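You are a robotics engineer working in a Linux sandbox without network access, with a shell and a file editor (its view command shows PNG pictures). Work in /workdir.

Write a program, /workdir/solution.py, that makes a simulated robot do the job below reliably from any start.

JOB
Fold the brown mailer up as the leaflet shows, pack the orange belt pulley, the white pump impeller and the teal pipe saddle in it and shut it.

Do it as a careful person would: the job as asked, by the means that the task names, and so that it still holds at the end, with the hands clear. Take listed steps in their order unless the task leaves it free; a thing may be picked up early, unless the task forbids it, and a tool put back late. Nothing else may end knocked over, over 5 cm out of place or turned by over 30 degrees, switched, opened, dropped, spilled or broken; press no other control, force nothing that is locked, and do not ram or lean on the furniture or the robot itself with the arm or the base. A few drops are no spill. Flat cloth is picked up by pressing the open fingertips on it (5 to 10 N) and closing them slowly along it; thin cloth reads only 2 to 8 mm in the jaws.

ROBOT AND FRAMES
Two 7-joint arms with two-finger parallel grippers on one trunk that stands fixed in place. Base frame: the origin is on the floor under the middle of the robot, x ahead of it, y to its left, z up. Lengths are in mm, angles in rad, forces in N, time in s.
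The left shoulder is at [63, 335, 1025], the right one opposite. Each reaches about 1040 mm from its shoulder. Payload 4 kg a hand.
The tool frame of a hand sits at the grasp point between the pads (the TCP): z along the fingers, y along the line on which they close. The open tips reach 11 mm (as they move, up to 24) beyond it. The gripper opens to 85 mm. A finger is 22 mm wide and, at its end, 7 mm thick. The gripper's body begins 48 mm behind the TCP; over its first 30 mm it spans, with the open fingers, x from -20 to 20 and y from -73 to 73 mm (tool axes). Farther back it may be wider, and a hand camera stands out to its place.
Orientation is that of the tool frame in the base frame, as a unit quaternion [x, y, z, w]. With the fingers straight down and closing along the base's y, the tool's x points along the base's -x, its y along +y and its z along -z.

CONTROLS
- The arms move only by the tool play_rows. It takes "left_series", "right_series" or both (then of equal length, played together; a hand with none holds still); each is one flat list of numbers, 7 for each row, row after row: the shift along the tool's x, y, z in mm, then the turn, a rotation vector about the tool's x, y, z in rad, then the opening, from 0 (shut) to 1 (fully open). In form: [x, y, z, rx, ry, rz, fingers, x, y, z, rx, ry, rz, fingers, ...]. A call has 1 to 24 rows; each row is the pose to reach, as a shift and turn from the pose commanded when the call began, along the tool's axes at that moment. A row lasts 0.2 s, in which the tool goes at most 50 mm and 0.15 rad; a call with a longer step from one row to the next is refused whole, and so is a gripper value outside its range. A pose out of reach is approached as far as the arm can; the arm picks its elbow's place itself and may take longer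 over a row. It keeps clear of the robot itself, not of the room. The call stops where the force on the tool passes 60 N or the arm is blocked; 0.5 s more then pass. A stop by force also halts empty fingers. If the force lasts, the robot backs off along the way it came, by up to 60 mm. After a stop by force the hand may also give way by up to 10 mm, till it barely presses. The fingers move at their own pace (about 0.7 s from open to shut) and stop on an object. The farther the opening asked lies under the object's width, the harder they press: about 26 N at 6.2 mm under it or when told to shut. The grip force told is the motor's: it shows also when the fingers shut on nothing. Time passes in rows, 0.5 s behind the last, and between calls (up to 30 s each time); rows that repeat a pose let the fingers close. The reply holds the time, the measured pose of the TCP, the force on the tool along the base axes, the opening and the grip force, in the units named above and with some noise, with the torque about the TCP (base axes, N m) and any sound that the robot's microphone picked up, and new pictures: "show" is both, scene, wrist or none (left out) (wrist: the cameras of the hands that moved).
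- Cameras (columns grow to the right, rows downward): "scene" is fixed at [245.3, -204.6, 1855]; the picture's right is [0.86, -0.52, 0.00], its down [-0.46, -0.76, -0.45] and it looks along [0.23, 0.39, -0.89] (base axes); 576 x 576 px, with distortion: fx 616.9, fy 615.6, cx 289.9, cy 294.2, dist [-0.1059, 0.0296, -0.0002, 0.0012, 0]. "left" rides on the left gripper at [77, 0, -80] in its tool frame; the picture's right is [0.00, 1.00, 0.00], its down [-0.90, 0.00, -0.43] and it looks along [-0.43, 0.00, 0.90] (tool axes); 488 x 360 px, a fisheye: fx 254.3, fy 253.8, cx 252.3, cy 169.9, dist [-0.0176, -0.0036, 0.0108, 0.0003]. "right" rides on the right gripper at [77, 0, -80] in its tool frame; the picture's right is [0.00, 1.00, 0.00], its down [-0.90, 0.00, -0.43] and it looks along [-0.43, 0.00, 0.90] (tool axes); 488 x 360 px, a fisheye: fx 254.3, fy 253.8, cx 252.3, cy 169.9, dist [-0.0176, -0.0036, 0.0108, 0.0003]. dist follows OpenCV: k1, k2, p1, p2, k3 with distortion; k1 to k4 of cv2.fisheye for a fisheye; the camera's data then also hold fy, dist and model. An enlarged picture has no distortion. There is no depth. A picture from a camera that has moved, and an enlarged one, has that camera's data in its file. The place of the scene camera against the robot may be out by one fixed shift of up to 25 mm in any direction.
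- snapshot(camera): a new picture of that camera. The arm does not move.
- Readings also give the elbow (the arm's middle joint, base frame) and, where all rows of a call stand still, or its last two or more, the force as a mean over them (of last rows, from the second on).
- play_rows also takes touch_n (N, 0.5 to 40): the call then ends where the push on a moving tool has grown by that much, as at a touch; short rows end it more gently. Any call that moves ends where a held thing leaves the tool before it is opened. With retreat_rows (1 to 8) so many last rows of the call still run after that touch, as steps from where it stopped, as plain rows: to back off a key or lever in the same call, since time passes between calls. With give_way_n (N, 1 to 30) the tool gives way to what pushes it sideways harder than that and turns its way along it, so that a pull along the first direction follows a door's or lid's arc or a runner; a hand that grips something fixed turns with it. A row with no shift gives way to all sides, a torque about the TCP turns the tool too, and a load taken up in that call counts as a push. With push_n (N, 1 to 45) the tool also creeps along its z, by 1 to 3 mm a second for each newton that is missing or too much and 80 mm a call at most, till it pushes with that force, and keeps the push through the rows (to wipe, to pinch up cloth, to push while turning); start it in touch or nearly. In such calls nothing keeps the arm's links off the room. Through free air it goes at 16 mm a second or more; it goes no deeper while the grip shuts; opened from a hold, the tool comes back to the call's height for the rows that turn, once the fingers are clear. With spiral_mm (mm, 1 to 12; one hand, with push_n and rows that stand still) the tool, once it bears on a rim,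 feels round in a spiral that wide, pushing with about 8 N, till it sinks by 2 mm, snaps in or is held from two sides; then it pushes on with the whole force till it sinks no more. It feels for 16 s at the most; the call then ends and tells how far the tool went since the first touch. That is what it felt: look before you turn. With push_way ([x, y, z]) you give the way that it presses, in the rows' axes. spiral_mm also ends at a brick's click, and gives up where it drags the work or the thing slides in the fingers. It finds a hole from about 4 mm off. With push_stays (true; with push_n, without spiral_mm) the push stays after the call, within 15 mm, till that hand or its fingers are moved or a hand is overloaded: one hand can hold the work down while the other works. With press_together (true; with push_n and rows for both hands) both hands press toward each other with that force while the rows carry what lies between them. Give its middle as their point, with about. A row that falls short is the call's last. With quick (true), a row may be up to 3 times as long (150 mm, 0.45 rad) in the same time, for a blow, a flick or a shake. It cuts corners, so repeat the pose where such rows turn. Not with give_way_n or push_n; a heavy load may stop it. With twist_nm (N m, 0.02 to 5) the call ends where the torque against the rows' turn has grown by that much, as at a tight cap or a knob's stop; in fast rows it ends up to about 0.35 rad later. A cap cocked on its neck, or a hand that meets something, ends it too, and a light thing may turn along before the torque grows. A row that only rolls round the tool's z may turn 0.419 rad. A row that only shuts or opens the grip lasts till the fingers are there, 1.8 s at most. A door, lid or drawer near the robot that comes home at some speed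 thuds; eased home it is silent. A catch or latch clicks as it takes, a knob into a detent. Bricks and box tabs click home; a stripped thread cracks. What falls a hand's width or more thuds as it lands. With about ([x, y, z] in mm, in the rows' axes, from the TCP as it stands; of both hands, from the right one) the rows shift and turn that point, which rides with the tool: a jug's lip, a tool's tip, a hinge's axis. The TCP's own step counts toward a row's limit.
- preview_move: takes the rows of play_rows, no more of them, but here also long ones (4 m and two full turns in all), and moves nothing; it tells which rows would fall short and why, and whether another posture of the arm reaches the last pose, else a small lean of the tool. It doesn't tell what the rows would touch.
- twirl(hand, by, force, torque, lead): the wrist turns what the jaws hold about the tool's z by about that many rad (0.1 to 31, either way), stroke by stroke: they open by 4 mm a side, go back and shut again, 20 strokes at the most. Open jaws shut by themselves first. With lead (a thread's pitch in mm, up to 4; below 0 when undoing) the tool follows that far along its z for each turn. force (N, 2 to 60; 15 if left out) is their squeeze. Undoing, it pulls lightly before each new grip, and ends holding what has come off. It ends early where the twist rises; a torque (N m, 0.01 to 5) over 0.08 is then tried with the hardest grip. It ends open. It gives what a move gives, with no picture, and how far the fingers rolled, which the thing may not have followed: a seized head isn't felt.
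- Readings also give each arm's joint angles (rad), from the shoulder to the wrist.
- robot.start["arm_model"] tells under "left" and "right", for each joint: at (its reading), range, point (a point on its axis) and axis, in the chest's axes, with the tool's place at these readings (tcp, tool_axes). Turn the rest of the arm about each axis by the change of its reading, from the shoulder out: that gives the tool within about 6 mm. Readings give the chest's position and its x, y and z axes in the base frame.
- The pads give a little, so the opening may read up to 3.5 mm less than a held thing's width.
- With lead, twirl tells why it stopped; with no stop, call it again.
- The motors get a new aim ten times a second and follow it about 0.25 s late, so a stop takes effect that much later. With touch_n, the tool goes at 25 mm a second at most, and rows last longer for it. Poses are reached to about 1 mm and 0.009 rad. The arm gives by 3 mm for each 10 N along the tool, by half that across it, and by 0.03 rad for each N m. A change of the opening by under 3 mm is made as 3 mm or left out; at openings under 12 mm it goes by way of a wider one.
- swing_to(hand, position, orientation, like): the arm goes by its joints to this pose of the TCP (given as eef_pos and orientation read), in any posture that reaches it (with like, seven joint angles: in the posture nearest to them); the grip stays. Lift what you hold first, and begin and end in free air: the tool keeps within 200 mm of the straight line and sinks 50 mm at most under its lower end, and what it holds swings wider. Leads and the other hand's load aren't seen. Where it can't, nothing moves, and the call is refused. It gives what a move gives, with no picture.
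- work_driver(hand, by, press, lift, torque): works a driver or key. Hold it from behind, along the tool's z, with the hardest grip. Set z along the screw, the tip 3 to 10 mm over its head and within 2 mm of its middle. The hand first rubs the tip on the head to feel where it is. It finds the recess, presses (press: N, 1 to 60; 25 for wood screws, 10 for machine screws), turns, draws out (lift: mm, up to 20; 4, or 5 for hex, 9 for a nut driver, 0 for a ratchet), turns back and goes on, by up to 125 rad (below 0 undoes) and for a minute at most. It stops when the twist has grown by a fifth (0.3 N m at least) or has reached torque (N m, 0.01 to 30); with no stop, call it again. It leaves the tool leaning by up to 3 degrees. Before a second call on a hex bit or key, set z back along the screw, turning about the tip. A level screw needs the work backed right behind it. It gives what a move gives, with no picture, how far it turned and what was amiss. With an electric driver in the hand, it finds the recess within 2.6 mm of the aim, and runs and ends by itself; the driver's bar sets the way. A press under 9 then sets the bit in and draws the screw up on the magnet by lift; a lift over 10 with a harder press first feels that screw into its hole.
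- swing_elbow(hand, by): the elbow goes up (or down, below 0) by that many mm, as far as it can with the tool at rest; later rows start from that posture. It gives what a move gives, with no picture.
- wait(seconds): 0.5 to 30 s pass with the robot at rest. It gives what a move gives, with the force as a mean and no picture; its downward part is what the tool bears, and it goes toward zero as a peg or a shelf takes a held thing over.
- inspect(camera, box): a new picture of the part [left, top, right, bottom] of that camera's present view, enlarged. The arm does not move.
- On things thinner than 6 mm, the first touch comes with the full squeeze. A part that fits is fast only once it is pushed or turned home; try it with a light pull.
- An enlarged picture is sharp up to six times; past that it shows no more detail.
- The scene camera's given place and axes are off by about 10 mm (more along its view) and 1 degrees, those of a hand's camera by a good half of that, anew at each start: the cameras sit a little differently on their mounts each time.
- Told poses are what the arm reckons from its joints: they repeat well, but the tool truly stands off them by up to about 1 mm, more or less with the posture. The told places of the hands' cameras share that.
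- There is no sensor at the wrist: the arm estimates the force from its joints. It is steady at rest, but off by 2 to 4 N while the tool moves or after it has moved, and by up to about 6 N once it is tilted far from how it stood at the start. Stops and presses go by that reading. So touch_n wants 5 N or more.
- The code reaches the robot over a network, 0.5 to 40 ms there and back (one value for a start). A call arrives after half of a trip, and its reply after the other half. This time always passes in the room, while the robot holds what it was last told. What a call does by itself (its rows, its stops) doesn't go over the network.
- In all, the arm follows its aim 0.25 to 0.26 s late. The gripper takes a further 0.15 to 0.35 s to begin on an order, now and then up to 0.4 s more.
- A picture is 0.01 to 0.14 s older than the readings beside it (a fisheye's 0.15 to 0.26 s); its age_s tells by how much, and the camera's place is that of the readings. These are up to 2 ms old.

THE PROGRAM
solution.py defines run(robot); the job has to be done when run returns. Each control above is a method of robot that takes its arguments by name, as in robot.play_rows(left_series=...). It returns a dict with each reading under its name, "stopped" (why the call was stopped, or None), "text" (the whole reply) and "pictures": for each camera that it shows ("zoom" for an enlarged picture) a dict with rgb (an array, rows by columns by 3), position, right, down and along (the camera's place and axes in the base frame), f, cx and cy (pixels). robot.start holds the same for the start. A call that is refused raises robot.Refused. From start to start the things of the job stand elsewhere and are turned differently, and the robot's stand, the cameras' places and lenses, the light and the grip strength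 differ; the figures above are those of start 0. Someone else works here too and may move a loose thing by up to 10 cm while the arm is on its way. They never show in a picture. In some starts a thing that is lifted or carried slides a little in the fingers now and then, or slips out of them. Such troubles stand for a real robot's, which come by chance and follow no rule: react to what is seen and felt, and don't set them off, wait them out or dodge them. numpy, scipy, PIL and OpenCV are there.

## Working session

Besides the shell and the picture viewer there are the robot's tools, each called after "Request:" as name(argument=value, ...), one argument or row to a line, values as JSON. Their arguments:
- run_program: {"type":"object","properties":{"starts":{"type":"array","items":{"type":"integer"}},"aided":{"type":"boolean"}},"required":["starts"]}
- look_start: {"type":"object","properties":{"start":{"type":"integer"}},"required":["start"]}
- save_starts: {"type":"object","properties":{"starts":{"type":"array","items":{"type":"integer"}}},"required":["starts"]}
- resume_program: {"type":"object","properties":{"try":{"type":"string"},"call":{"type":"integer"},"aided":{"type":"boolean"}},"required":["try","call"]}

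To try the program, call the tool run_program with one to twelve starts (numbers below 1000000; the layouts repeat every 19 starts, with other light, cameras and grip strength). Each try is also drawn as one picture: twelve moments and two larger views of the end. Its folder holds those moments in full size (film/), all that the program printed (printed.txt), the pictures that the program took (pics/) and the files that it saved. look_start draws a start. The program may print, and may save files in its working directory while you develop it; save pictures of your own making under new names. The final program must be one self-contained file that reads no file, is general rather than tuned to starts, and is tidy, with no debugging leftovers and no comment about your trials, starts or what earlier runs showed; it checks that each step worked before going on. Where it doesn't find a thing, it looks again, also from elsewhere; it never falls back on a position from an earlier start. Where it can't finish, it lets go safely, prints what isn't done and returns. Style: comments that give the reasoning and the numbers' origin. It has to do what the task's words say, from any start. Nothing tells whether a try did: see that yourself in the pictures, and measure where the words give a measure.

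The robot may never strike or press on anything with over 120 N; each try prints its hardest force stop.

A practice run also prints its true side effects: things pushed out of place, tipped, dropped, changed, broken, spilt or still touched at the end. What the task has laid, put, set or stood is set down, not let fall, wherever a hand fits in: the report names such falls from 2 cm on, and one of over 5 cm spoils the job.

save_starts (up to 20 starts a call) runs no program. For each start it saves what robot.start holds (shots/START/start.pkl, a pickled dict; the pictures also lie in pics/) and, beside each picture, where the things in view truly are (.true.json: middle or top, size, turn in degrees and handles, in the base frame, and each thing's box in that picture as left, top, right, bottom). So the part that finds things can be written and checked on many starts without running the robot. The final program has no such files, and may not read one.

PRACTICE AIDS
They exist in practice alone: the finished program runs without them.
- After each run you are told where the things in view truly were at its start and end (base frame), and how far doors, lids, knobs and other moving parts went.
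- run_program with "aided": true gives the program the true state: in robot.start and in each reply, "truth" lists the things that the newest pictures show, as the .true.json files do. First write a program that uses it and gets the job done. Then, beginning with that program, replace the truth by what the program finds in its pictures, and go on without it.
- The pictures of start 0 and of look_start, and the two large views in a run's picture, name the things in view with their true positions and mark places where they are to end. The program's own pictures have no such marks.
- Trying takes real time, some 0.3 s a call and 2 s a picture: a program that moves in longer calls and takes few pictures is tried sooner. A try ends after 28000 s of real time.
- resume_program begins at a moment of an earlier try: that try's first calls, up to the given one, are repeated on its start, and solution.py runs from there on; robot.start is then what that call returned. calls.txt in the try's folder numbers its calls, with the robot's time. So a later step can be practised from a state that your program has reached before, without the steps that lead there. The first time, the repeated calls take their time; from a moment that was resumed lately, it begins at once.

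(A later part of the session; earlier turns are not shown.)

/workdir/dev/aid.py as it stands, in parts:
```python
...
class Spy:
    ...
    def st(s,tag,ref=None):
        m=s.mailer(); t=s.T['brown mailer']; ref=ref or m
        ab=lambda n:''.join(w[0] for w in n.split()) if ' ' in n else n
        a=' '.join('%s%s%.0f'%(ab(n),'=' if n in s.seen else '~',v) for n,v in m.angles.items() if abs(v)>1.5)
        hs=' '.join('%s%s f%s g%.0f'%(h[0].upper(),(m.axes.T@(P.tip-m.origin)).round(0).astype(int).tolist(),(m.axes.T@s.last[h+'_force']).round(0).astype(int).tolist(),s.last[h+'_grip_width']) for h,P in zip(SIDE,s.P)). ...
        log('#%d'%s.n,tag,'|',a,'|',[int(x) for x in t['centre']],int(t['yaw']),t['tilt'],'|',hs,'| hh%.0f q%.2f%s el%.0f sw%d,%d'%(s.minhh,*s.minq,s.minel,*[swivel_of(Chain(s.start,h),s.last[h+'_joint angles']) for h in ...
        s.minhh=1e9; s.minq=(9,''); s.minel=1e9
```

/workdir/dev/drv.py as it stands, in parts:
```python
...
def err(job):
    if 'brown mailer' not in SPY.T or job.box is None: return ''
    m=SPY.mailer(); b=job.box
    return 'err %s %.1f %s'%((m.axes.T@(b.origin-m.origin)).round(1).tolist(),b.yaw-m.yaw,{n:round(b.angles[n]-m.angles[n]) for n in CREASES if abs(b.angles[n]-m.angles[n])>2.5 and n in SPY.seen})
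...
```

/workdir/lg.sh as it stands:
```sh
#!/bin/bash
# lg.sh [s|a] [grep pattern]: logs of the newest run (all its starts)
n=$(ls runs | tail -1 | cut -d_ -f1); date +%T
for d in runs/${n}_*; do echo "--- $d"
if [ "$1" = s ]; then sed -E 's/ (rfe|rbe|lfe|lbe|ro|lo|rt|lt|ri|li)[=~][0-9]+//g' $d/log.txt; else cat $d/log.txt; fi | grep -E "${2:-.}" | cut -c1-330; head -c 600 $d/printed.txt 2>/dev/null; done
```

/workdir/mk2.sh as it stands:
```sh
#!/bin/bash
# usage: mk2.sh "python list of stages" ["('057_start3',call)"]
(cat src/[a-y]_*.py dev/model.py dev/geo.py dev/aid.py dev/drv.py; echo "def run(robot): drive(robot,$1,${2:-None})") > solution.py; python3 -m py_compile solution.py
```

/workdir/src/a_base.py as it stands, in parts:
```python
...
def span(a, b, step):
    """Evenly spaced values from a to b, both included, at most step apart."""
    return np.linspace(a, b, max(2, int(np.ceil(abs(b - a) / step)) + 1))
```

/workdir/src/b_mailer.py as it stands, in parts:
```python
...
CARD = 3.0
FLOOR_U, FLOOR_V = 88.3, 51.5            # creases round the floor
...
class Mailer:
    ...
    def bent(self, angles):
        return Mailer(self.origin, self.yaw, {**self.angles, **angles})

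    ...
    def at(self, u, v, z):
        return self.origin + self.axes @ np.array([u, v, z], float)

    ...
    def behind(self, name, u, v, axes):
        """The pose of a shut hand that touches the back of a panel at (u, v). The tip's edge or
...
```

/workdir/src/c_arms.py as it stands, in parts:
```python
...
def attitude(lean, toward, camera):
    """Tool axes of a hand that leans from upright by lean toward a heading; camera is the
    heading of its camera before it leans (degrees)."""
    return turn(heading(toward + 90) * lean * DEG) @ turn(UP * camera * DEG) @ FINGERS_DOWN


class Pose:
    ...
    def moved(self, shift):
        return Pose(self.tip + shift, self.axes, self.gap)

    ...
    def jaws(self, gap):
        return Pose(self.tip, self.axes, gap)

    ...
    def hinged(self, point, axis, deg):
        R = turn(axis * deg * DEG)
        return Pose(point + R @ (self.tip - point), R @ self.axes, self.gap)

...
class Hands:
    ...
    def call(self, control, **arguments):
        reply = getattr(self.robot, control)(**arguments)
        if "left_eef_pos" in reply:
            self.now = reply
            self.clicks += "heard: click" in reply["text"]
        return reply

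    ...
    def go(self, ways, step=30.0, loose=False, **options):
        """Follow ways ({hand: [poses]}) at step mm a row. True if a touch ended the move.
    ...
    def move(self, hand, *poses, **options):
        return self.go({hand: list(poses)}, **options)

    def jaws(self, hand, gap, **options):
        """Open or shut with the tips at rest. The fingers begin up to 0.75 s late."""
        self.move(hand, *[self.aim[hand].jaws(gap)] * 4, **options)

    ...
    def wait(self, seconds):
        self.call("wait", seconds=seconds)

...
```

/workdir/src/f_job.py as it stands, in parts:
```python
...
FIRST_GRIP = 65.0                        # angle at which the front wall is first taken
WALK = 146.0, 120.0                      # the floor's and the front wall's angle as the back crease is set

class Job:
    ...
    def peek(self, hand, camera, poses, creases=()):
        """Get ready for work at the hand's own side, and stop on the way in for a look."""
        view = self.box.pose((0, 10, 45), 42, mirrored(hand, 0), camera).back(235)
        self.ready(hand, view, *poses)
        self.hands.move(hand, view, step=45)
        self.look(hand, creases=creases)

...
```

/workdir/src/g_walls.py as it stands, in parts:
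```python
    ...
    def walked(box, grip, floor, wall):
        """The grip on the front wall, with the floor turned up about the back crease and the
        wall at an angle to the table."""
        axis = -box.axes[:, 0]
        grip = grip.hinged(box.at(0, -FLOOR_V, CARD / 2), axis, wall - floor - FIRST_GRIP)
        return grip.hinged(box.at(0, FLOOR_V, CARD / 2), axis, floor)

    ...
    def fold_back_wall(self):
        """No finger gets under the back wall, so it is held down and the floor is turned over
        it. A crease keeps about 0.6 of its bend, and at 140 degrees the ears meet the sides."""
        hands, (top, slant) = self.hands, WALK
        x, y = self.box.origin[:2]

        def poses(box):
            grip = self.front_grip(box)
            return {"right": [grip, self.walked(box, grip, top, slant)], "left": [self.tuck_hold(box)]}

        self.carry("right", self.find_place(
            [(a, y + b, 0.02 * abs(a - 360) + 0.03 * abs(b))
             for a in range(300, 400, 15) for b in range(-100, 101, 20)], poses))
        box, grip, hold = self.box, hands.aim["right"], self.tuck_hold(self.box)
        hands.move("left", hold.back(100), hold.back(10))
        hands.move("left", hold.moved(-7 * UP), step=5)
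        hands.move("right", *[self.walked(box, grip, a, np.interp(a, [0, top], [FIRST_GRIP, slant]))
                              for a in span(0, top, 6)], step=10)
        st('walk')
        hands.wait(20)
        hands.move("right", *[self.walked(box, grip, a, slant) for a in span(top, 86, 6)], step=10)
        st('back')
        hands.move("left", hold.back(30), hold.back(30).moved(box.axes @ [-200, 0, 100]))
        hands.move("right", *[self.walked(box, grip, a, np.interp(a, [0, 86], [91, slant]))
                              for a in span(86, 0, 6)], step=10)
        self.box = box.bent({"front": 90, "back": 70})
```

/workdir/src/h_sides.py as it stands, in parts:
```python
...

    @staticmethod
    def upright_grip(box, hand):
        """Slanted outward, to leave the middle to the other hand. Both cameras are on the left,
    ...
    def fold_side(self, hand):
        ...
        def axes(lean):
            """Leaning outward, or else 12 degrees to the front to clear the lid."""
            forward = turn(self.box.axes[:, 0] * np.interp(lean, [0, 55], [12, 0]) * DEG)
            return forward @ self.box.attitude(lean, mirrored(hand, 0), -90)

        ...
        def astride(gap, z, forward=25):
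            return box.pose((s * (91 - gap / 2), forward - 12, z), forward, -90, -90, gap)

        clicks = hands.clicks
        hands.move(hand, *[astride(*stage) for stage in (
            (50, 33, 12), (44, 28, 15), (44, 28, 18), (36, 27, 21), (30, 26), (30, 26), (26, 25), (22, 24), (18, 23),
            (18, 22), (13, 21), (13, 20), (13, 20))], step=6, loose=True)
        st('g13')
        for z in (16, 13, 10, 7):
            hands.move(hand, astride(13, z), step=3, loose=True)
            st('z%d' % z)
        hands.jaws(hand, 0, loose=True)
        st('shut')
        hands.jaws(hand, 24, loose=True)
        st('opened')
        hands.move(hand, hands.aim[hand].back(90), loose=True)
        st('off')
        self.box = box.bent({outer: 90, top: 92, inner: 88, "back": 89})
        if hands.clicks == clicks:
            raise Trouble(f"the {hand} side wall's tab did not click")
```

```bash
cd /workdir && ./lg.sh a
```

```text
05:11:32
--- runs/063_start29
#143 peek err [-0.2, -0.1, -0.0] 0.0 {'right front ear': 3} | front=89 back=78 rfe=89 rbe~92 lfe=91 lbe=91 | [446, 221, 742] -90 0 | R[160,11,220] f[-2,1,1] g0 L[-51,-52,37] f[-2,-1,1] g3 | hh209 q0.34l4 el1171 sw56,21
#148 curled | front=90 back=77 rfe=89 rbe=89 ro=88 rt=73 ri=70 lfe=91 lbe=91 | [447, 222, 741] -90 0 | R[48,3,41] f[-3,2,4] g0 L[-50,-52,37] f[-1,0,2] g3 | hh73 q0.34l4 el1067 sw23,21
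#150 away | front=90 back~77 rfe=89 rbe=86 ro=48 rt=39 ri=39 lfe=91 lbe=91 | [447, 222, 742] -90 0 | R[179,-1,82] f[-3,2,1] g64 L[-50,-52,37] f[2,0,3] g3 | hh75 q0.34l4 el1156 sw61,21
#152 l0 | front=90 back=77 rfe=89 rbe=89 ro=88 rt=66 ri=62 lfe=91 lbe=91 | [447, 222, 742] -90 0 | R[64,-1,40] f[-2,2,2] g56 L[-50,-52,37] f[1,0,2] g3 | hh57 q0.34l4 el1278 sw17,21
#153 g13 | front=89 back=77 rfe=90 rbe=90 ro=90 rt=64 ri=110 lfe=91 lbe=91 | [447, 221, 741] -90 0 | R[83,12,24] f[-4,-1,4] g15 L[-50,-53,37] f[3,0,2] g3 | hh69 q0.34l4 el1296 sw7,21
#154 z16 | front=89 back=77 rfe=90 rbe=90 ro=90 rt=62 ri=112 lfe=91 lbe=91 | [447, 221, 741] -90 0 | R[83,12,21] f[-5,-1,6] g14 L[-50,-53,37] f[4,0,1] g3 | hh69 q0.34l4 el1294 sw6,21
#155 z13 | front=89 back=77 rfe=90 rbe=90 ro=90 rt=61 ri=113 lfe=91 lbe=91 | [447, 221, 741] -90 0 | R[83,13,17] f[-4,0,5] g14 L[-50,-53,37] f[4,0,2] g3 | hh68 q0.34l4 el1292 sw6,21
#156 z10 | front=89 back=77 rfe=90 rbe=90 ro=90 rt=61 ri=114 lfe=91 lbe=91 | [446, 221, 741] -90 0 | R[83,14,15] f[-4,1,6] g14 L[-50,-52,37] f[3,0,3] g3 | hh67 q0.34l4 el1291 sw6,21
#157 z7 | front=89 back=77 rfe=90 rbe=90 ro=90 rt=60 ri=114 lfe=91 lbe=91 | [446, 221, 741] -90 0 | R[82,15,13] f[-5,1,8] g15 L[-50,-52,37] f[3,0,2] g3 | hh67 q0.34l4 el1290 sw6,21
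#158 shut | front=89 back=78 rfe=90 rbe=90 ro=90 rt=59 ri=121 lfe=91 lbe=91 | [446, 221, 741] -90 0 | R[85,14,13] f[-3,1,11] g9 L[-50,-52,37] f[4,-1,2] g3 | hh69 q0.34l4 el1289 sw6,21
#159 opened | front=89 back=78 rfe=90 rbe=90 ro=90 rt=56 ri=116 lfe=91 lbe=91 | [446, 221, 741] -90 0 | R[84,14,13] f[-1,0,9] g24 L[-51,-52,36] f[2,-1,2] g3 | hh68 q0.34l4 el1291 sw6,21
#160 off | front=89 back~78 rfe=89 rbe=87 ro=53 rt=38 ri=70 lfe=91 lbe=91 | [447, 222, 742] -90 0 | R[87,-25,90] f[0,0,1] g24 L[-50,-52,37] f[1,0,2] g3 | hh64 q0.34l4 el1338 sw8,21
#160 FAILED | front=89 back~78 rfe=89 rbe=87 ro=53 rt=38 ri=70 lfe=91 lbe=91 | [447, 222, 742] -90 0 | R[87,-25,90] f[0,0,1] g24 L[-50,-52,37] f[1,0,2] g3 | hh1000000000 q9.00 el1000000000 sw8,21
Trouble("the right side wall's tab did not click") drive:1278 fold_side:1124
```

```bash
cd /workdir && python3 - <<'E'
s=open('dev/aid.py').read()
s=s.replace("hs=' '.join('%s%s f%s g%.0f'%(h[0].upper(),(m.axes.T@(P.tip-m.origin)).round(0).astype(int).tolist(),","hs=' '.join('%s%s d%s f%s g%.0f'%(h[0].upper(),(m.axes.T@(P.tip-m.origin)).round(0).astype(int).tolist(),(m.axes.T@(P.tcp-JOB.hands.aim[h].tcp)).round(0).astype(int).tolist(),")
open('dev/aid.py','w').write(s)
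s=open('src/h_sides.py').read()
s=s.replace("for z in (16, 13, 10, 7):","for z in (13, 7, 4, 1, -2):").replace("            st('z%d' % z)\n","            st('z%d' % z)\n            if z in (7,-2): hands.call('inspect',camera='scene',box=[200,120,330,250]); hands.call('snapshot',camera=hand)\n")
open('src/h_sides.py','w').write(s)
E
./mk2.sh "[('fold_side','right')]" "('061_start29',137)"; cat runs/063_start29/calls.txt | tail -24 | cut -c1-200
```

```text
137 344.4 s play_rows
138 347.1 s play_rows
139 354.6 s swing_to
140 355.3 s play_rows
141 357.4 s play_rows
142 358.4 s wait
143 358.4 s snapshot
144 361.0 s play_rows
145 362.3 s play_rows
146 364.2 s play_rows
147 369.5 s play_rows
148 370.4 s play_rows
149 373.9 s wait
150 378.8 s play_rows
151 384.3 s play_rows
152 385.4 s play_rows
153 388.9 s play_rows
154 389.9 s play_rows
155 390.6 s play_rows
156 391.3 s play_rows
157 392.0 s play_rows
158 393.7 s play_rows
159 396.3 s play_rows
160 397.4 s play_rows
```

View /workdir/runs/063_start29/film.png

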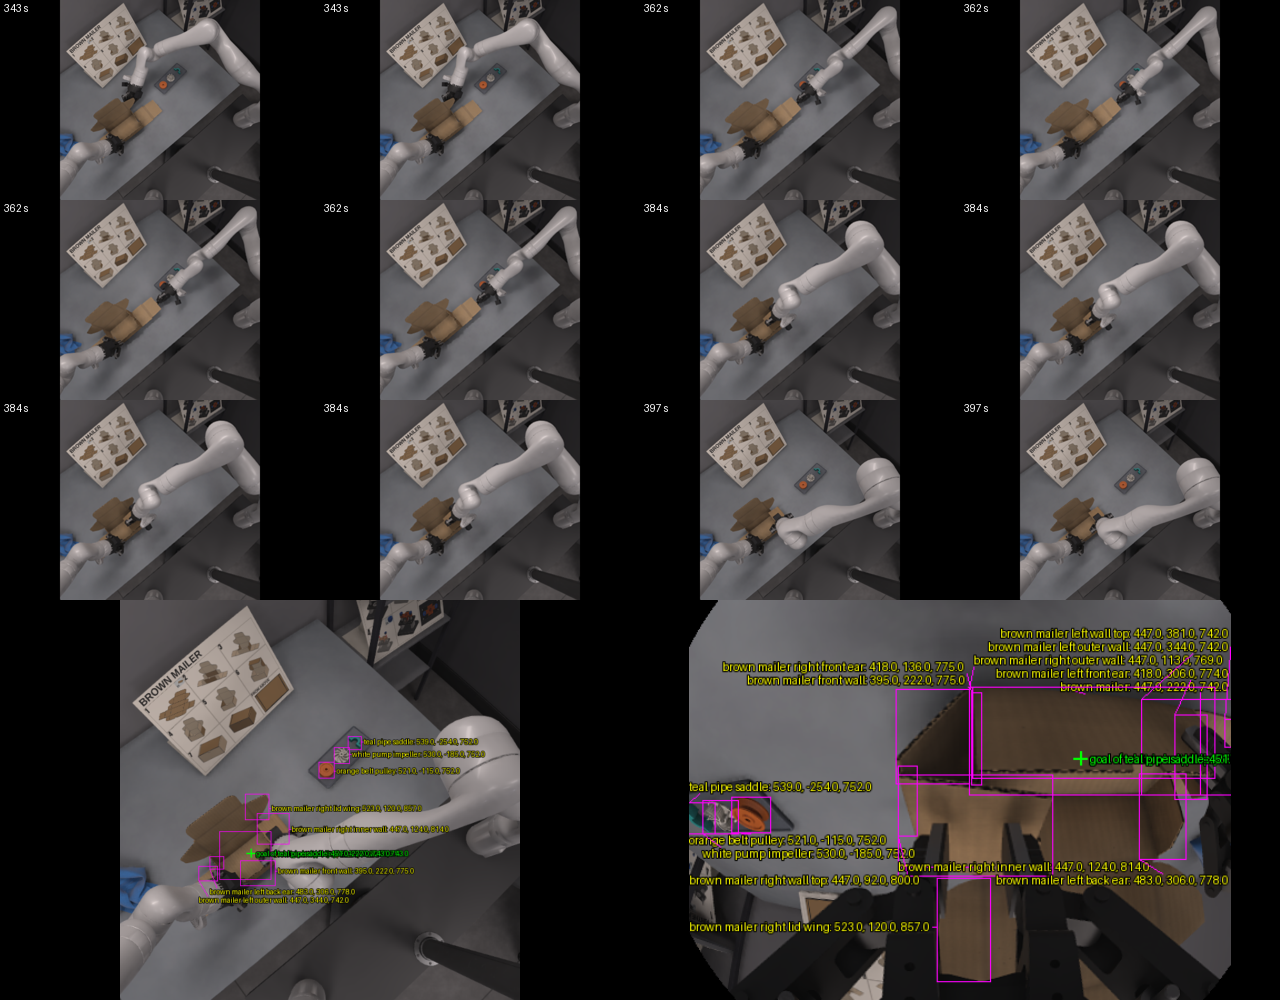

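Request:
resume_program(
  try="061_start29",
  call=137,
  aided=true,
)

```text
start 29: the program ran to its end; ended at 400 s after 28 calls; force stops 0; side effects: parcel front is still touched; parcel right roll is still touched; picture: runs/064_start29/film.png
truly, at the start (base frame, mm): brown mailer middle [385.0, 143.0, 741.0], turned -36.0 degrees; orange belt pulley middle [521.0, -115.0, 752.0], turned -172.0 degrees; brown mailer inside top [388.0, 147.0, 743.0], turned -36.0 degrees; white pump impeller middle [530.0, -185.0, 752.0], turned -172.0 degrees; teal pipe saddle middle [539.0, -254.0, 752.0], turned -172.0 degrees; brown mailer lid middle [486.0, 280.0, 741.0], turned to -0.0 degrees (shut 90.0, open 0.0); brown mailer back wall middle [436.0, 212.0, 741.0], turned to -0.0 degrees (shut 90.0, open 0.0); brown mailer right lid wing middle [568.0, 218.0, 741.0], turned to 0.0 degrees (shut 90.0, open 0.0); brown mailer right back ear middle [522.0, 147.0, 741.0], turned to 0.0 degrees (shut 90.0, open 0.0); brown mailer tuck flap middle [534.0, 344.0, 741.0], turned to -0.0 degrees (shut 90.0, open 0.0); brown mailer left lid wing middle [404.0, 340.0, 741.0], turned to 0.0 degrees (shut 90.0, open 0.0); brown mailer left back ear middle [349.0, 275.0, 741.0], turned to 0.0 degrees (shut 90.0, open 0.0); brown mailer right outer wall middle [484.0, 70.0, 741.0], turned to -0.0 degrees (shut 90.0, open 0.0); brown mailer right wall top middle [514.0, 48.0, 741.0], turned to -0.0 degrees (shut 90.0, open 0.0); brown mailer left outer wall middle [287.0, 216.0, 741.0], turned to -0.0 degrees (shut 90.0, open 0.0); grey order tray middle [530.0, -185.0, 744.0], turned -172.0 degrees
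truly, at the end (base frame, mm): brown mailer middle [446.0, 221.0, 742.0], turned -90.0 degrees; orange belt pulley middle [521.0, -115.0, 752.0], turned -172.0 degrees; brown mailer inside top [450.0, 221.0, 744.0], turned -90.0 degrees; white pump impeller middle [530.0, -185.0, 752.0], turned -172.0 degrees; teal pipe saddle middle [539.0, -254.0, 752.0], turned -172.0 degrees; brown mailer left front ear middle [417.0, 306.0, 774.0], turned to 90.8 degrees (shut 90.0, open 0.0); brown mailer right wall top middle [445.0, 124.0, 814.0], turned to 39.4 degrees (shut 90.0, open 0.0); brown mailer right inner wall middle [446.0, 159.0, 811.0], turned to 69.0 degrees (shut 90.0, open 0.0); brown mailer front wall middle [394.0, 222.0, 776.0], turned to 89.5 degrees (shut 90.0, open 0.0); brown mailer right front ear middle [417.0, 136.0, 776.0], turned to 88.9 degrees (shut 90.0, open 0.0); brown mailer right outer wall middle [446.0, 128.0, 777.0], turned to 80.7 degrees (shut 90.0, open 0.0); brown mailer left back ear middle [483.0, 306.0, 778.0], turned to 91.2 degrees (shut 90.0, open 0.0); brown mailer right back ear middle [482.0, 135.0, 780.0], turned to 87.7 degrees (shut 90.0, open 0.0); brown mailer left outer wall middle [447.0, 343.0, 742.0], turned to 0.9 degrees (shut 90.0, open 0.0); brown mailer right lid wing middle [522.0, 120.0, 858.0], turned to 0.4 degrees (shut 90.0, open 0.0); brown mailer left wall top middle [447.0, 381.0, 742.0], turned to 0.1 degrees (shut 90.0, open 0.0)
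truly, parts that move: brown mailer lid turns from 90 (shut) to 0 (open) degrees: -0 at the start, -0.1 to -0 on the way, -0.1 at the end; brown mailer back wall turns from 90 (shut) to 0 (open) degrees: -0 at the start, -0 to 79.1 on the way, 77.6 at the end; brown mailer right lid wing turns from 90 (shut) to 0 (open) degrees: 0 at the start, 0 to 0.4 on the way, 0.4 at the end; brown mailer right back ear turns from 90 (shut) to 0 (open) degrees: 0 at the start, 0 to 92 on the way, 87.7 at the end; brown mailer tuck flap turns from 90 (shut) to 0 (open) degrees: -0 at the start, -0 to -0 on the way, -0 at the end; brown mailer left lid wing turns from 90 (shut) to 0 (open) degrees: 0 at the start, 0 to 0.2 on the way, 0.2 at the end; brown mailer left back ear turns from 90 (shut) to 0 (open) degrees: 0 at the start, 0 to 91.3 on the way, 91.2 at the end; brown mailer right outer wall turns from 90 (shut) to 0 (open) degrees: -0 at the start, -0 to 90.4 on the way, 80.7 at the end
```

```bash
cd /workdir && ./lg.sh a | sed -E 's/ (lfe|lbe)[=~][0-9]+//g; s/ L\[.*//'
```

```text
05:13:20
--- runs/064_start29
#143 peek err [-0.3, -0.0, -0.0] 0.0 {'right front ear': 3} | front=89 back=78 rfe=89 rbe~92 | [446, 221, 742] -90 0 | R[158,10,220] d[0,0,0] f[-2,3,1] g0
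#148 curled | front=90 back=77 rfe=89 rbe=89 ro=88 rt=72 ri=70 | [446, 221, 741] -90 0 | R[46,4,42] d[0,0,2] f[-2,3,4] g0
#150 away | front=90 back~77 rfe=89 rbe=87 ro=48 rt=39 ri=38 | [446, 222, 742] -90 0 | R[179,1,82] d[1,1,0] f[-3,2,1] g64
#152 l0 | front=90 back=76 rfe=89 rbe=89 ro=88 rt=67 ri=61 | [446, 222, 742] -90 0 | R[63,0,39] d[0,0,0] f[-1,4,1] g56
#153 g13 | front=90 back=76 rfe=90 rbe=90 ro=90 rt=62 ri=111 | [447, 221, 741] -90 0 | R[82,12,24] d[-2,-1,4] f[-3,-1,7] g16
#154 z13 | front=90 back=76 rfe=90 rbe=90 ro=90 rt=61 ri=113 | [447, 221, 741] -90 0 | R[82,13,18] d[-2,0,5] f[-1,0,8] g15
#155 z7 | front=90 back=77 rfe=90 rbe=90 ro=90 rt=59 ri=114 | [447, 221, 741] -90 0 | R[81,13,14] d[-2,1,6] f[-3,-1,10] g16
#158 z4 | front=90 back=77 rfe=90 rbe=90 ro=90 rt=59 ri=114 | [447, 221, 741] -90 0 | R[81,13,13] d[-2,1,9] f[-2,-1,13] g16
#159 z1 | front=90 back=77 rfe=90 rbe=90 ro=90 rt=59 ri=114 | [447, 221, 741] -90 0 | R[81,13,13] d[-2,1,12] f[-1,-2,17] g16
#160 z-2 | front=90 back=77 rfe=90 rbe=90 ro=90 rt=60 ri=114 | [447, 221, 741] -90 0 | R[81,13,13] d[-3,1,15] f[1,-3,22] g16
#163 shut | front=90 back=77 rfe=90 rbe=90 ro=90 rt=59 ri=118 | [446, 221, 742] -89 0 | R[84,13,12] d[-1,1,15] f[0,-2,24] g12
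#164 opened | front=90 back=78 rfe=90 rbe=91 ro=90 rt=57 ri=112 | [446, 222, 741] -89 0 | R[82,13,13] d[-4,1,15] f[1,-3,22] g24
#165 off | front=90 back~78 rfe=89 rbe=88 ro=81 rt=39 ri=69 | [446, 221, 742] -90 1 | R[84,-26,80] d[0,-1,0] f[0,0,0] g24
#165 FAILED | front=90 back~78 rfe=89 rbe=88 ro=81 rt=39 ri=69 | [446, 221, 742] -90 1 | R[84,-26,80] d[0,-1,0] f[0,0,0] g24
Trouble("the right side wall's tab did not click") drive:1279 fold_side:1125
```

```bash
cd /workdir && for r in 044 045 046; do echo == $r; cat runs/${r}_*/log.txt | grep -E "^#[0-9]+ (90|l25|l0|g44|g30|g18|g14|shut|open|free|pressed|off|pre|away|t[0-9]|z[0-9])|click" | sed -E 's/\| \[.*\] -?[0-9]+ [0-9.]+ \|/|/; s/\| hh.*//' | cut -c1-210; done
```

```text
== 044
#125 90 | front=90 back~83 lid=8 rfe=91 rbe=89 ro=87 rt=51 ri=26 lfe=93 lbe=92 | R[69,1,76] f[-1,0,-2] g71 L[-42,-52,39] f[0,1,4] g3 
#127 l25 | front=90 back=83 lid=8 rfe=91 rbe=89 ro=88 rt=64 ri=30 lfe=93 lbe=92 | R[62,0,60] f[-1,-1,-1] g64 L[-42,-52,39] f[-1,0,4] g3 
#128 l0 | front=90 back=83 lid=8 rfe=91 rbe=89 ro=89 rt=85 ri=40 lfe=93 lbe=92 | R[62,0,40] f[0,0,2] g56 L[-42,-52,39] f[-1,0,4] g3 
#130 g44 | front=90 back=83 lid~8 rfe=91 rbe=90 ro=89 rt=91 ri=51 lfe=93 lbe=92 | R[69,1,29] f[-1,0,1] g44 L[-42,-52,39] f[-1,0,4] g3 
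#131 g30 | front=90 back=84 lid~8 rfe=90 rbe=90 ro=89 rt=92 ri=65 lfe=93 lbe=92 | R[75,0,26] f[-3,-2,-1] g30 L[-43,-52,39] f[0,0,5] g3 
#132 g18 | front=90 back=84 lid~8 rfe=89 rbe=89 ro=89 rt=88 ri=78 lfe=93 lbe=92 | R[79,1,24] f[-3,-2,5] g22 L[-43,-52,39] f[0,0,5] g3 
#133 g14 | front=90 back=84 lid~8 rfe=89 rbe=89 ro=89 rt=81 ri=88 lfe=93 lbe=92 | R[80,1,24] f[-6,-3,4] g19 L[-43,-52,39] f[0,1,4] g3 
#134 shut | front=90 back=84 lid~8 rfe=90 rbe=90 ro=90 rt=71 ri=109 lfe=93 lbe=92 | R[85,1,24] f[-3,-3,4] g9 L[-42,-52,39] f[1,1,5] g3 
#136 open | front=90 back~84 lid=8 rfe=90 rbe=90 ro=90 rt=76 ri=103 lfe=93 lbe=92 | R[84,-17,101] f[0,-2,-1] g30 L[-42,-52,39] f[1,1,5] g3 
#137 free | front=90 back~84 lid=8 rfe=90 rbe=90 ro=90 rt=77 ri=103 lfe=93 lbe=92 | R[84,-17,100] f[0,-2,-1] g30 L[-61,-53,95] f[1,0,-1] g30 
== 045
   #139 heard: click
#139 z72 | front=88 lid=8 rfe=90 rbe=90 ro=90 rt=81 ri=98 lfe=93 lbe=92 | R[83,-4,74] f[-1,-1,4] g0 L[-61,-52,94] f[1,0,-1] g30 
#140 z69 | front=88 lid=8 rfe=90 rbe=90 ro=90 rt=83 ri=97 lfe=93 lbe=92 | R[83,-4,74] f[-2,-3,9] g0 L[-61,-53,94] f[1,0,-1] g30 
#141 z66 | front=88 lid=8 rfe=90 rbe=90 ro=90 rt=87 ri=93 lfe=93 lbe=92 | R[82,-4,73] f[-1,-3,12] g0 L[-61,-53,94] f[1,0,-1] g30 
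#142 z63 | front=88 lid=8 rfe=90 rbe=90 ro=90 rt=92 ri=87 lfe=93 lbe=92 | R[82,-4,73] f[-1,-4,17] g0 L[-61,-53,94] f[1,0,-1] g30 
#143 z60 | front=88 lid=8 rfe=90 rbe=90 ro=90 rt=94 ri=85 lfe=93 lbe=92 | R[82,-4,73] f[0,-5,20] g0 L[-61,-53,94] f[1,0,-1] g30 
#144 z57 | front=88 lid=8 rfe=90 rbe=90 ro=90 rt=94 ri=85 lfe=93 lbe=92 | R[82,-4,73] f[1,-6,25] g0 L[-61,-53,94] f[1,0,-1] g30 
#145 off | front=88 lid=8 rfe=89 rbe~90 ro=90 rt=94 ri=85 lfe=93 lbe=92 | R[83,-4,131] f[-3,-2,-1] g0 L[-62,-52,94] f[1,-1,-1] g30 
== 046
#161 pre | front=90 back=89 lid~6 rfe=90 rbe~89 ro=90 rt=94 ri=86 lfe=89 lbe=90 lo=89 lt=98 li=41 | R[45,-51,38] f[-2,-2,1] g3 L[-45,3,40] f[3,-1,1] g0 
#164 away | front=90 back=89 lid~6 rfe=90 rbe=89 ro=90 rt=94 ri=86 lfe~89 lbe~89 lo=49 lt=55 li=21 | R[45,-50,38] f[0,-1,3] g3 L[-177,0,81] f[0,3,0] g64 
#167 90 | front=90 back~89 lid~6 rfe=90 rbe~89 ro=90 rt=94 ri=86 lfe=89 lbe=89 lo=88 lt=56 li=21 | R[46,-50,38] f[-1,-3,2] g3 L[-68,0,76] f[0,2,-1] g69 
#168 l25 | front=90 back~89 lid~6 rfe=90 rbe~89 ro=90 rt=94 ri=86 lfe=89 lbe=89 lo=88 lt=70 li=24 | R[45,-50,38] f[-1,-1,-1] g3 L[-61,1,59] f[0,1,-1] g64 
#169 l0 | front=90 back=89 lid~6 rfe=90 rbe~89 ro=90 rt=94 ri=86 lfe=90 lbe=90 lo=88 lt=93 li=32 | R[46,-50,38] f[1,-2,3] g3 L[-63,0,40] f[1,1,-2] g58 
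#170 g44 | front=90 back=89 lid~6 rfe=90 rbe~89 ro=90 rt=94 ri=86 lfe=90 lbe=90 lo=90 lt=99 li=42 | R[45,-50,38] f[-1,-2,5] g3 L[-69,0,29] f[2,3,0] g44 
#171 g30 | front=90 back~89 lid~6 rfe=90 rbe=89 ro=90 rt=94 ri=86 lfe=90 lbe=90 lo=90 lt=99 li=57 | R[45,-50,38] f[-3,-1,3] g3 L[-76,1,26] f[1,1,-1] g29 
#172 g18 | front=90 back~89 lid~6 rfe=90 rbe=89 ro=90 rt=94 ri=86 lfe=89 lbe=89 lo=89 lt=92 li=72 | R[46,-50,38] f[-1,-2,2] g3 L[-79,1,24] f[5,0,2] g23 
#173 g14 | front=90 back~89 lid~6 rfe=90 rbe=89 ro=90 rt=94 ri=86 lfe=89 lbe=89 lo=89 lt=80 li=88 | R[45,-50,38] f[-3,-2,1] g3 L[-81,1,25] f[4,1,2] g19 
#174 shut | front=90 back~89 lid~6 rfe=90 rbe~89 ro=90 rt=94 ri=86 lfe=90 lbe=90 lo=90 lt=71 li=109 | R[45,-50,38] f[-2,-2,1] g3 L[-85,1,25] f[2,-2,8] g9 
#175 open | front=90 back~89 lid~6 rfe=90 rbe=89 ro=90 rt=94 ri=86 lfe=90 lbe~90 lo=90 lt=80 li=99 | R[46,-50,38] f[0,-2,4] g3 L[-85,-17,101] f[1,-1,-2] g30 
#176 free | front~90 back~89 lid~6 rfe=90 rbe~89 ro=90 rt=94 ri=86 lfe=90 lbe=90 lo=90 lt=80 li=99 | R[64,-50,95] f[0,-1,1] g30 L[-86,-17,100] f[1,0,-2] g30 
   #178 heard: click
#178 pressed | front~90 back~89 lid=5 rfe=90 rbe~89 ro=90 rt=94 ri=86 lfe=90 lbe=90 lo=90 lt=95 li=85 | R[64,-51,95] f[-1,-2,1] g30 L[-84,-4,72] f[0,-5,26] g0 
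#179 off | front=90 back~89 lid=5 rfe=90 rbe=90 ro=90 rt=94 ri=86 lfe~90 lbe~90 lo~90 lt=95 li~85 | R[64,-50,95] f[-1,-1,1] g30 L[-84,-5,130] f[2,0,-1] g0 
```

```bash
cd /workdir && python3 - <<'E'
s=open('src/h_sides.py').read()
a=s.index("        for z in (13, 7, 4, 1, -2):")
b=s.index("        hands.jaws(hand, 24, loose=True)")
s=s[:a]+'''        hands.move(hand, astride(13, 10), step=3, loose=True)
        hands.jaws(hand, 0, loose=True)
        st('shut')
        for z in (4, -2, -8):
            hands.move(hand, astride(13, z).jaws(0), step=3, loose=True)
            st('z%d' % z)
        hands.jaws(hand, 13, loose=True)
        st('g13')
        hands.jaws(hand, 0, loose=True)
        st('shut')
'''+s[b:]
open('src/h_sides.py','w').write(s)
E
./mk2.sh "[('fold_side','right')]" "('061_start29',137)"
```

```text
(no output)
```

Request:
resume_program(
  try="061_start29",
  call=137,
  aided=true,
)

```text
start 29: the program ran to its end; ended at 403 s after 25 calls; force stops 0; side effects: parcel front is still touched; parcel right roll is still touched; parcel right inner is still touched; picture: runs/065_start29/film.png
truly, at the start (base frame, mm): brown mailer middle [385.0, 143.0, 741.0], turned -36.0 degrees; orange belt pulley middle [521.0, -115.0, 752.0], turned -172.0 degrees; brown mailer inside top [388.0, 147.0, 743.0], turned -36.0 degrees; white pump impeller middle [530.0, -185.0, 752.0], turned -172.0 degrees; teal pipe saddle middle [539.0, -254.0, 752.0], turned -172.0 degrees; brown mailer lid middle [486.0, 280.0, 741.0], turned to -0.0 degrees (shut 90.0, open 0.0); brown mailer back wall middle [436.0, 212.0, 741.0], turned to -0.0 degrees (shut 90.0, open 0.0); brown mailer right lid wing middle [568.0, 218.0,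 741.0], turned to 0.0 degrees (shut 90.0, open 0.0); brown mailer right back ear middle [522.0, 147.0, 741.0], turned to 0.0 degrees (shut 90.0, open 0.0); brown mailer tuck flap middle [534.0, 344.0, 741.0], turned to -0.0 degrees (shut 90.0, open 0.0); brown mailer left lid wing middle [404.0, 340.0, 741.0], turned to 0.0 degrees (shut 90.0, open 0.0); brown mailer left back ear middle [349.0, 275.0, 741.0], turned to 0.0 degrees (shut 90.0, open 0.0); brown mailer right outer wall middle [484.0, 70.0, 741.0], turned to -0.0 degrees (shut 90.0, open 0.0); brown mailer right wall top middle [514.0, 48.0, 741.0], turned to -0.0 degrees (shut 90.0, open 0.0); brown mailer left outer wall middle [287.0, 216.0, 741.0], turned to -0.0 degrees (shut 90.0, open 0.0); grey order tray middle [530.0, -185.0, 744.0], turned -172.0 degrees
truly, at the end (base frame, mm): brown mailer middle [445.0, 221.0, 742.0], turned -90.0 degrees; orange belt pulley middle [521.0, -115.0, 752.0], turned -172.0 degrees; brown mailer inside top [449.0, 221.0, 743.0], turned -90.0 degrees; white pump impeller middle [530.0, -185.0, 752.0], turned -172.0 degrees; teal pipe saddle middle [539.0, -254.0, 752.0], turned -172.0 degrees; brown mailer right wall top middle [445.0, 126.0, 813.0], turned to 40.2 degrees (shut 90.0, open 0.0); brown mailer left front ear middle [417.0, 306.0, 774.0], turned to 90.8 degrees (shut 90.0, open 0.0); brown mailer right inner wall middle [445.0, 159.0, 805.0], turned to 75.6 degrees (shut 90.0, open 0.0); brown mailer right front ear middle [416.0, 136.0, 775.0], turned to 88.9 degrees (shut 90.0, open 0.0); brown mailer front wall middle [394.0, 221.0, 776.0], turned to 89.6 degrees (shut 90.0, open 0.0); brown mailer right outer wall middle [445.0, 128.0,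 776.0], turned to 82.7 degrees (shut 90.0, open 0.0); brown mailer right back ear middle [480.0, 135.0, 779.0], turned to 87.8 degrees (shut 90.0, open 0.0); brown mailer left back ear middle [482.0, 305.0, 778.0], turned to 91.2 degrees (shut 90.0, open 0.0); brown mailer left outer wall middle [446.0, 343.0, 742.0], turned to 0.7 degrees (shut 90.0, open 0.0); brown mailer right lid wing middle [519.0, 119.0, 858.0], turned to 0.4 degrees (shut 90.0, open 0.0); brown mailer left wall top middle [447.0, 381.0, 742.0], turned to 0.0 degrees (shut 90.0, open 0.0)
truly, parts that move: brown mailer lid turns from 90 (shut) to 0 (open) degrees: -0 at the start, -0.1 to -0 on the way, -0.1 at the end; brown mailer back wall turns from 90 (shut) to 0 (open) degrees: -0 at the start, -0 to 79.1 on the way, 78.9 at the end; brown mailer right lid wing turns from 90 (shut) to 0 (open) degrees: 0 at the start, 0 to 0.4 on the way, 0.4 at the end; brown mailer right back ear turns from 90 (shut) to 0 (open) degrees: 0 at the start, 0 to 92.3 on the way, 87.8 at the end; brown mailer tuck flap turns from 90 (shut) to 0 (open) degrees: -0 at the start, -0 to -0 on the way, -0 at the end; brown mailer left lid wing turns from 90 (shut) to 0 (open) degrees: 0 at the start, 0 to 0.2 on the way, 0.2 at the end; brown mailer left back ear turns from 90 (shut) to 0 (open) degrees: 0 at the start, 0 to 91.3 on the way, 91.2 at the end; brown mailer right outer wall turns from 90 (shut) to 0 (open) degrees: -0 at the start, -0 to 90.4 on the way, 82.7 at the end
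```

```bash
cd /workdir && ./lg.sh a | sed -E 's/ (lfe|lbe)[=~][0-9]+//g; s/ L\[.*//' | tail -n +6
```

```text
#152 l0 | front=90 back=76 rfe=89 rbe=89 ro=89 rt=66 ri=62 | [445, 221, 742] -90 0 | R[63,1,40] d[1,0,1] f[-2,2,1] g55
#153 g13 | front=89 back=76 rfe=90 rbe=90 ro=90 rt=62 ri=110 | [446, 220, 742] -90 0 | R[82,13,23] d[-1,0,3] f[-5,-1,4] g16
#155 shut | front=89 back=77 rfe=90 rbe=90 ro=90 rt=60 ri=120 | [446, 221, 742] -90 0 | R[85,14,14] d[1,1,4] f[-1,-1,8] g9
#156 z4 | front=89 back=77 rfe=90 rbe=90 ro=90 rt=60 ri=120 | [446, 221, 742] -90 0 | R[85,14,14] d[1,1,10] f[0,-2,15] g9
#157 z-2 | front=89 back=77 rfe=90 rbe=90 ro=90 rt=60 ri=120 | [446, 221, 742] -90 0 | R[85,14,14] d[1,1,16] f[4,-5,25] g9
#158 z-8 | front=89 back=78 rfe=90 rbe=90 ro=90 rt=58 ri=121 | [446, 221, 742] -90 0 | R[85,14,13] d[1,1,21] f[6,-8,34] g9
#159 g13 | front=89 back=78 rfe=90 rbe=91 ro=90 rt=59 ri=117 | [446, 222, 741] -90 0 | R[83,14,12] d[-1,1,20] f[5,-3,30] g14
#160 shut | front=89 back=78 rfe=90 rbe=90 ro=90 rt=61 ri=118 | [446, 222, 742] -90 0 | R[85,14,11] d[0,1,20] f[4,-4,30] g9
#161 opened | front=89 back=79 rfe=91 rbe=91 ro=90 rt=63 ri=108 | [446, 222, 741] -90 0 | R[83,15,12] d[-2,2,20] f[6,-4,32] g24
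#162 off | front=90 back~79 rfe=89 rbe=88 ro=83 rt=40 ri=76 | [445, 221, 742] -90 0 | R[85,-24,74] d[0,1,0] f[-1,1,2] g24
#162 FAILED | front=90 back~79 rfe=89 rbe=88 ro=83 rt=40 ri=76 | [445, 221, 742] -90 0 | R[85,-24,74] d[0,1,0] f[-1,1,2] g24
Trouble("the right side wall's tab did not click") drive:1283 fold_side:1129
```

```bash
cd /workdir && cp /tmp/h_sides_old.py src/h_sides.py && python3 - <<'E'
s=open('src/g_walls.py').read()
s=s.replace("""                              for a in span(0, top, 6)], step=10)
        st('walk')
""","""                              for a in span(0, 142, 6)], step=10)
        for a in span(142, top, 5):
            hands.move("right", self.walked(box, grip, a, np.interp(a, [0, top], [FIRST_GRIP, slant])), step=5)
            st('walk %d' % a)
""")
open('src/g_walls.py','w').write(s)
s=open('src/f_job.py').read()
s=s.replace("WALK = 146.0, 120.0 ","WALK = 162.0, 128.0 ")
open('src/f_job.py','w').write(s)
E
./mk2.sh "['fold_back_wall']" "('059_start29',79)"
```

```text
(no output)
```

Request:
resume_program(
  try="059_start29",
  call=79,
  aided=true,
)

```text
start 29: the program ran to its end; ended at 229 s after 17 calls; force stops 0; side effects: parcel is still touched; parcel front is still touched; picture: runs/066_start29/film.png
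truly, at the start (base frame, mm): brown mailer middle [385.0, 143.0, 741.0], turned -36.0 degrees; orange belt pulley middle [521.0, -115.0, 752.0], turned -172.0 degrees; brown mailer inside top [388.0, 147.0, 743.0], turned -36.0 degrees; white pump impeller middle [530.0, -185.0, 752.0], turned -172.0 degrees; teal pipe saddle middle [539.0, -254.0, 752.0], turned -172.0 degrees; brown mailer lid middle [486.0, 280.0, 741.0], turned to -0.0 degrees (shut 90.0, open 0.0); brown mailer back wall middle [436.0, 212.0, 741.0], turned to -0.0 degrees (shut 90.0, open 0.0); brown mailer right lid wing middle [568.0, 218.0, 741.0], turned to 0.0 degrees (shut 90.0, open 0.0); brown mailer right back ear middle [522.0, 147.0, 741.0], turned to 0.0 degrees (shut 90.0, open 0.0); brown mailer tuck flap middle [534.0, 344.0, 741.0], turned to -0.0 degrees (shut 90.0, open 0.0); brown mailer left lid wing middle [404.0, 340.0, 741.0], turned to 0.0 degrees (shut 90.0, open 0.0); brown mailer left back ear middle [349.0, 275.0, 741.0], turned to 0.0 degrees (shut 90.0, open 0.0); brown mailer right outer wall middle [484.0, 70.0, 741.0], turned to -0.0 degrees (shut 90.0, open 0.0); brown mailer right wall top middle [514.0, 48.0, 741.0], turned to -0.0 degrees (shut 90.0, open 0.0); brown mailer left outer wall middle [287.0, 216.0, 741.0], turned to -0.0 degrees (shut 90.0, open 0.0); grey order tray middle [530.0, -185.0, 744.0], turned -172.0 degrees
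truly, at the end (base frame, mm): brown mailer middle [293.0, 120.0, 761.0], turned -92.0 degrees; orange belt pulley middle [521.0, -115.0, 752.0], turned -172.0 degrees; brown mailer inside top [297.0, 119.0, 761.0], turned -92.0 degrees; white pump impeller middle [530.0, -185.0, 752.0], turned -172.0 degrees; teal pipe saddle middle [539.0, -254.0, 752.0], turned -172.0 degrees; brown mailer front wall middle [245.0, 121.0, 815.0], turned to 68.2 degrees (shut 90.0, open 0.0); brown mailer right front ear middle [242.0, 14.0, 813.0], turned to 0.0 degrees (shut 90.0, open 0.0); brown mailer right outer wall middle [289.0, -3.0, 762.0], turned to 1.2 degrees (shut 90.0, open 0.0); brown mailer back wall middle [364.0, 117.0, 766.0], turned to 67.8 degrees (shut 90.0, open 0.0); brown mailer right wall top middle [288.0, -40.0, 763.0], turned to -0.0 degrees (shut 90.0, open 0.0); brown mailer left front ear middle [249.0, 229.0, 814.0], turned to 0.0 degrees (shut 90.0, open 0.0); brown mailer right back ear middle [359.0, 10.0, 765.0], turned to 0.2 degrees (shut 90.0, open 0.0); brown mailer left outer wall middle [297.0, 242.0, 762.0], turned to 0.6 degrees (shut 90.0, open 0.0); brown mailer right inner wall middle [287.0, -77.0, 763.0], turned to 0.0 degrees (shut 90.0, open 0.0); brown mailer lid middle [423.0, 115.0, 826.0], turned to 0.0 degrees (shut 90.0, open 0.0); brown mailer left back ear middle [367.0, 225.0, 765.0], turned to 0.1 degrees (shut 90.0, open 0.0)
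truly, parts that move: brown mailer lid turns from 90 (shut) to 0 (open) degrees: -0 at the start, -0 to 9.5 on the way, 0 at the end; brown mailer back wall turns from 90 (shut) to 0 (open) degrees: -0 at the start, -0 to 141.6 on the way, 67.8 at the end; brown mailer right lid wing turns from 90 (shut) to 0 (open) degrees: 0 at the start, 0 to 0.5 on the way, 0.5 at the end; brown mailer right back ear turns from 90 (shut) to 0 (open) degrees: 0 at the start, -5.5 to 0.6 on the way, 0.2 at the end; brown mailer tuck flap turns from 90 (shut) to 0 (open) degrees: -0 at the start, -0 to 0.7 on the way, 0.7 at the end; brown mailer left lid wing turns from 90 (shut) to 0 (open) degrees: 0 at the start, 0 to 0.3 on the way, 0.3 at the end; brown mailer left back ear turns from 90 (shut) to 0 (open) degrees: 0 at the start, 0 to 0.2 on the way, 0.1 at the end; brown mailer right outer wall turns from 90 (shut) to 0 (open) degrees: -0 at the start, -2.2 to 1.2 on the way, 1.2 at the end
```

```bash
cd /workdir && ./lg.sh a
```

```text
05:17:44
--- runs/066_start29
   #0 taken
#86 walk 142 | front=-15 back=136 | [390, 123, 777] -91 137 | R[31,59,107] d[1,1,6] f[3,1,7] g3 L[-38,153,4] d[-1,3,8] f[-5,-3,15] g0 | hh48 q0.35r4 el1108 sw81,51
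#87 walk 147 | front=-17 back=138 lid=3 ro=-2 | [392, 123, 777] -91 141 | R[31,64,103] d[1,2,10] f[3,3,13] g3 L[-38,151,4] d[-1,3,8] f[-5,-2,15] g0 | hh42 q0.39r6 el1097 sw82,51
#88 walk 152 | front=-18 back=140 lid=5 rbe=-3 ro=-2 lo=-2 | [395, 123, 778] -91 146 | R[32,68,99] d[2,4,14] f[5,5,19] g4 L[-38,148,4] d[-1,3,8] f[-5,-3,15] g0 | hh39 q0.35r6 el1089 sw82,51
#89 walk 157 | front=-16 back=141 lid=8 rbe=-4 ro=-2 lo=-2 | [397, 123, 779] -91 149 | R[32,73,94] d[2,5,18] f[3,7,24] g6 L[-38,146,4] d[-1,3,8] f[-5,-2,15] g0 | hh36 q0.30r6 el1079 sw82,51
#90 walk 162 | front=-13 back=142 lid=9 rbe=-5 ro=-2 lo=-2 | [399, 123, 779] -91 152 | R[32,77,89] d[2,7,21] f[1,11,30] g8 L[-38,144,4] d[-1,3,8] f[-5,-2,14] g0 | hh35 q0.25r6 el1069 sw83,52
#93 back | front=42 back=82 lo~-2 | [347, 124, 796] -91 85 | R[31,18,140] d[-1,1,2] f[-4,4,-1] g3 L[-37,195,4] d[-1,3,8] f[-5,-3,15] g0 | hh36 q0.26r6 el1069 sw82,51
#96 == fold_back_wall 48s err [-2.5, 6.9, -0.0] 2.0 {'front': 22} | front=68 back=68 | [293, 120, 761] -92 22 | R[30,-48,43] d[0,0,3] f[-4,-1,5] g3 L[-259,241,130] d[0,1,0] f[0,-2,1] g0 | hh206 q0.50r6 el1116 sw53,57
```

```bash
cd /workdir
python3 - <<'E'
s=open('src/g_walls.py').read()
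a=s.index("                              for a in span(0, 142, 6)], step=10)")
b=s.index("        hands.wait(20)")
s=s[:a]+"                              for a in span(0, top, 6)], step=10)\n        st('walk')\n"+s[b:].replace("hands.wait(20)","hands.wait(5)")
open('src/g_walls.py','w').write(s)
s=open('src/f_job.py').read()
s=s.replace("WALK = 162.0, 128.0 ","WALK = 138.0, 118.0 ")
open('src/f_job.py','w').write(s)
s=open('src/h_sides.py').read()
s=s.replace('''    @staticmethod
    def upright_grip''','''    def overbend_back_wall(self):
        hands = self.hands

        def pushed(angle):
            u, r, lean, toward = (np.interp(angle, [90, 135], ends)
                                  for ends in ([-66, -10], [50, 61], [55, 30], [158, 110]))
            axes = self.box.attitude(lean, toward, 90)
            return self.box.bent({"back": angle}).behind("back", u, FLOOR_V + r, axes)

        self.peek("left", 90, [pushed(a) for a in (50, 90, 135, 170, 135, 90)], ["back"])
        st('peek '+err(self))
        box, grip = self.box, hands.aim["right"]
        lowered = [grip.hinged(box.at(0, -FLOOR_V, CARD / 2), box.axes[:, 0], a) for a in span(0, 40, 8)]
        aside = box.axes @ [-90, 20, 0]
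        hands.go({"right": lowered, "left": [pushed(50).moved(aside)]}, step=30)
        hands.move("left", pushed(50), step=25)
        st('pre')
        for a, b in ((50, 90), (90, 135), (135, 150), (150, 160), (160, 168), (168, 176)):
            hands.move("left", *map(pushed, span(a, b, 8)), step=8)
            st('push %d' % b)
        hands.call('snapshot', camera='scene')
        hands.wait(4)
        hands.move("left", *map(pushed, span(176, 65, 8)), step=8)
        hands.go({"right": lowered[::-1], "left": [pushed(65).moved(aside)]}, step=25)

    @staticmethod
    def upright_grip''')
open('src/h_sides.py','w').write(s)
E
./mk2.sh "['overbend_back_wall']" "('061_start29',91)"
```

```text
(no output)
```

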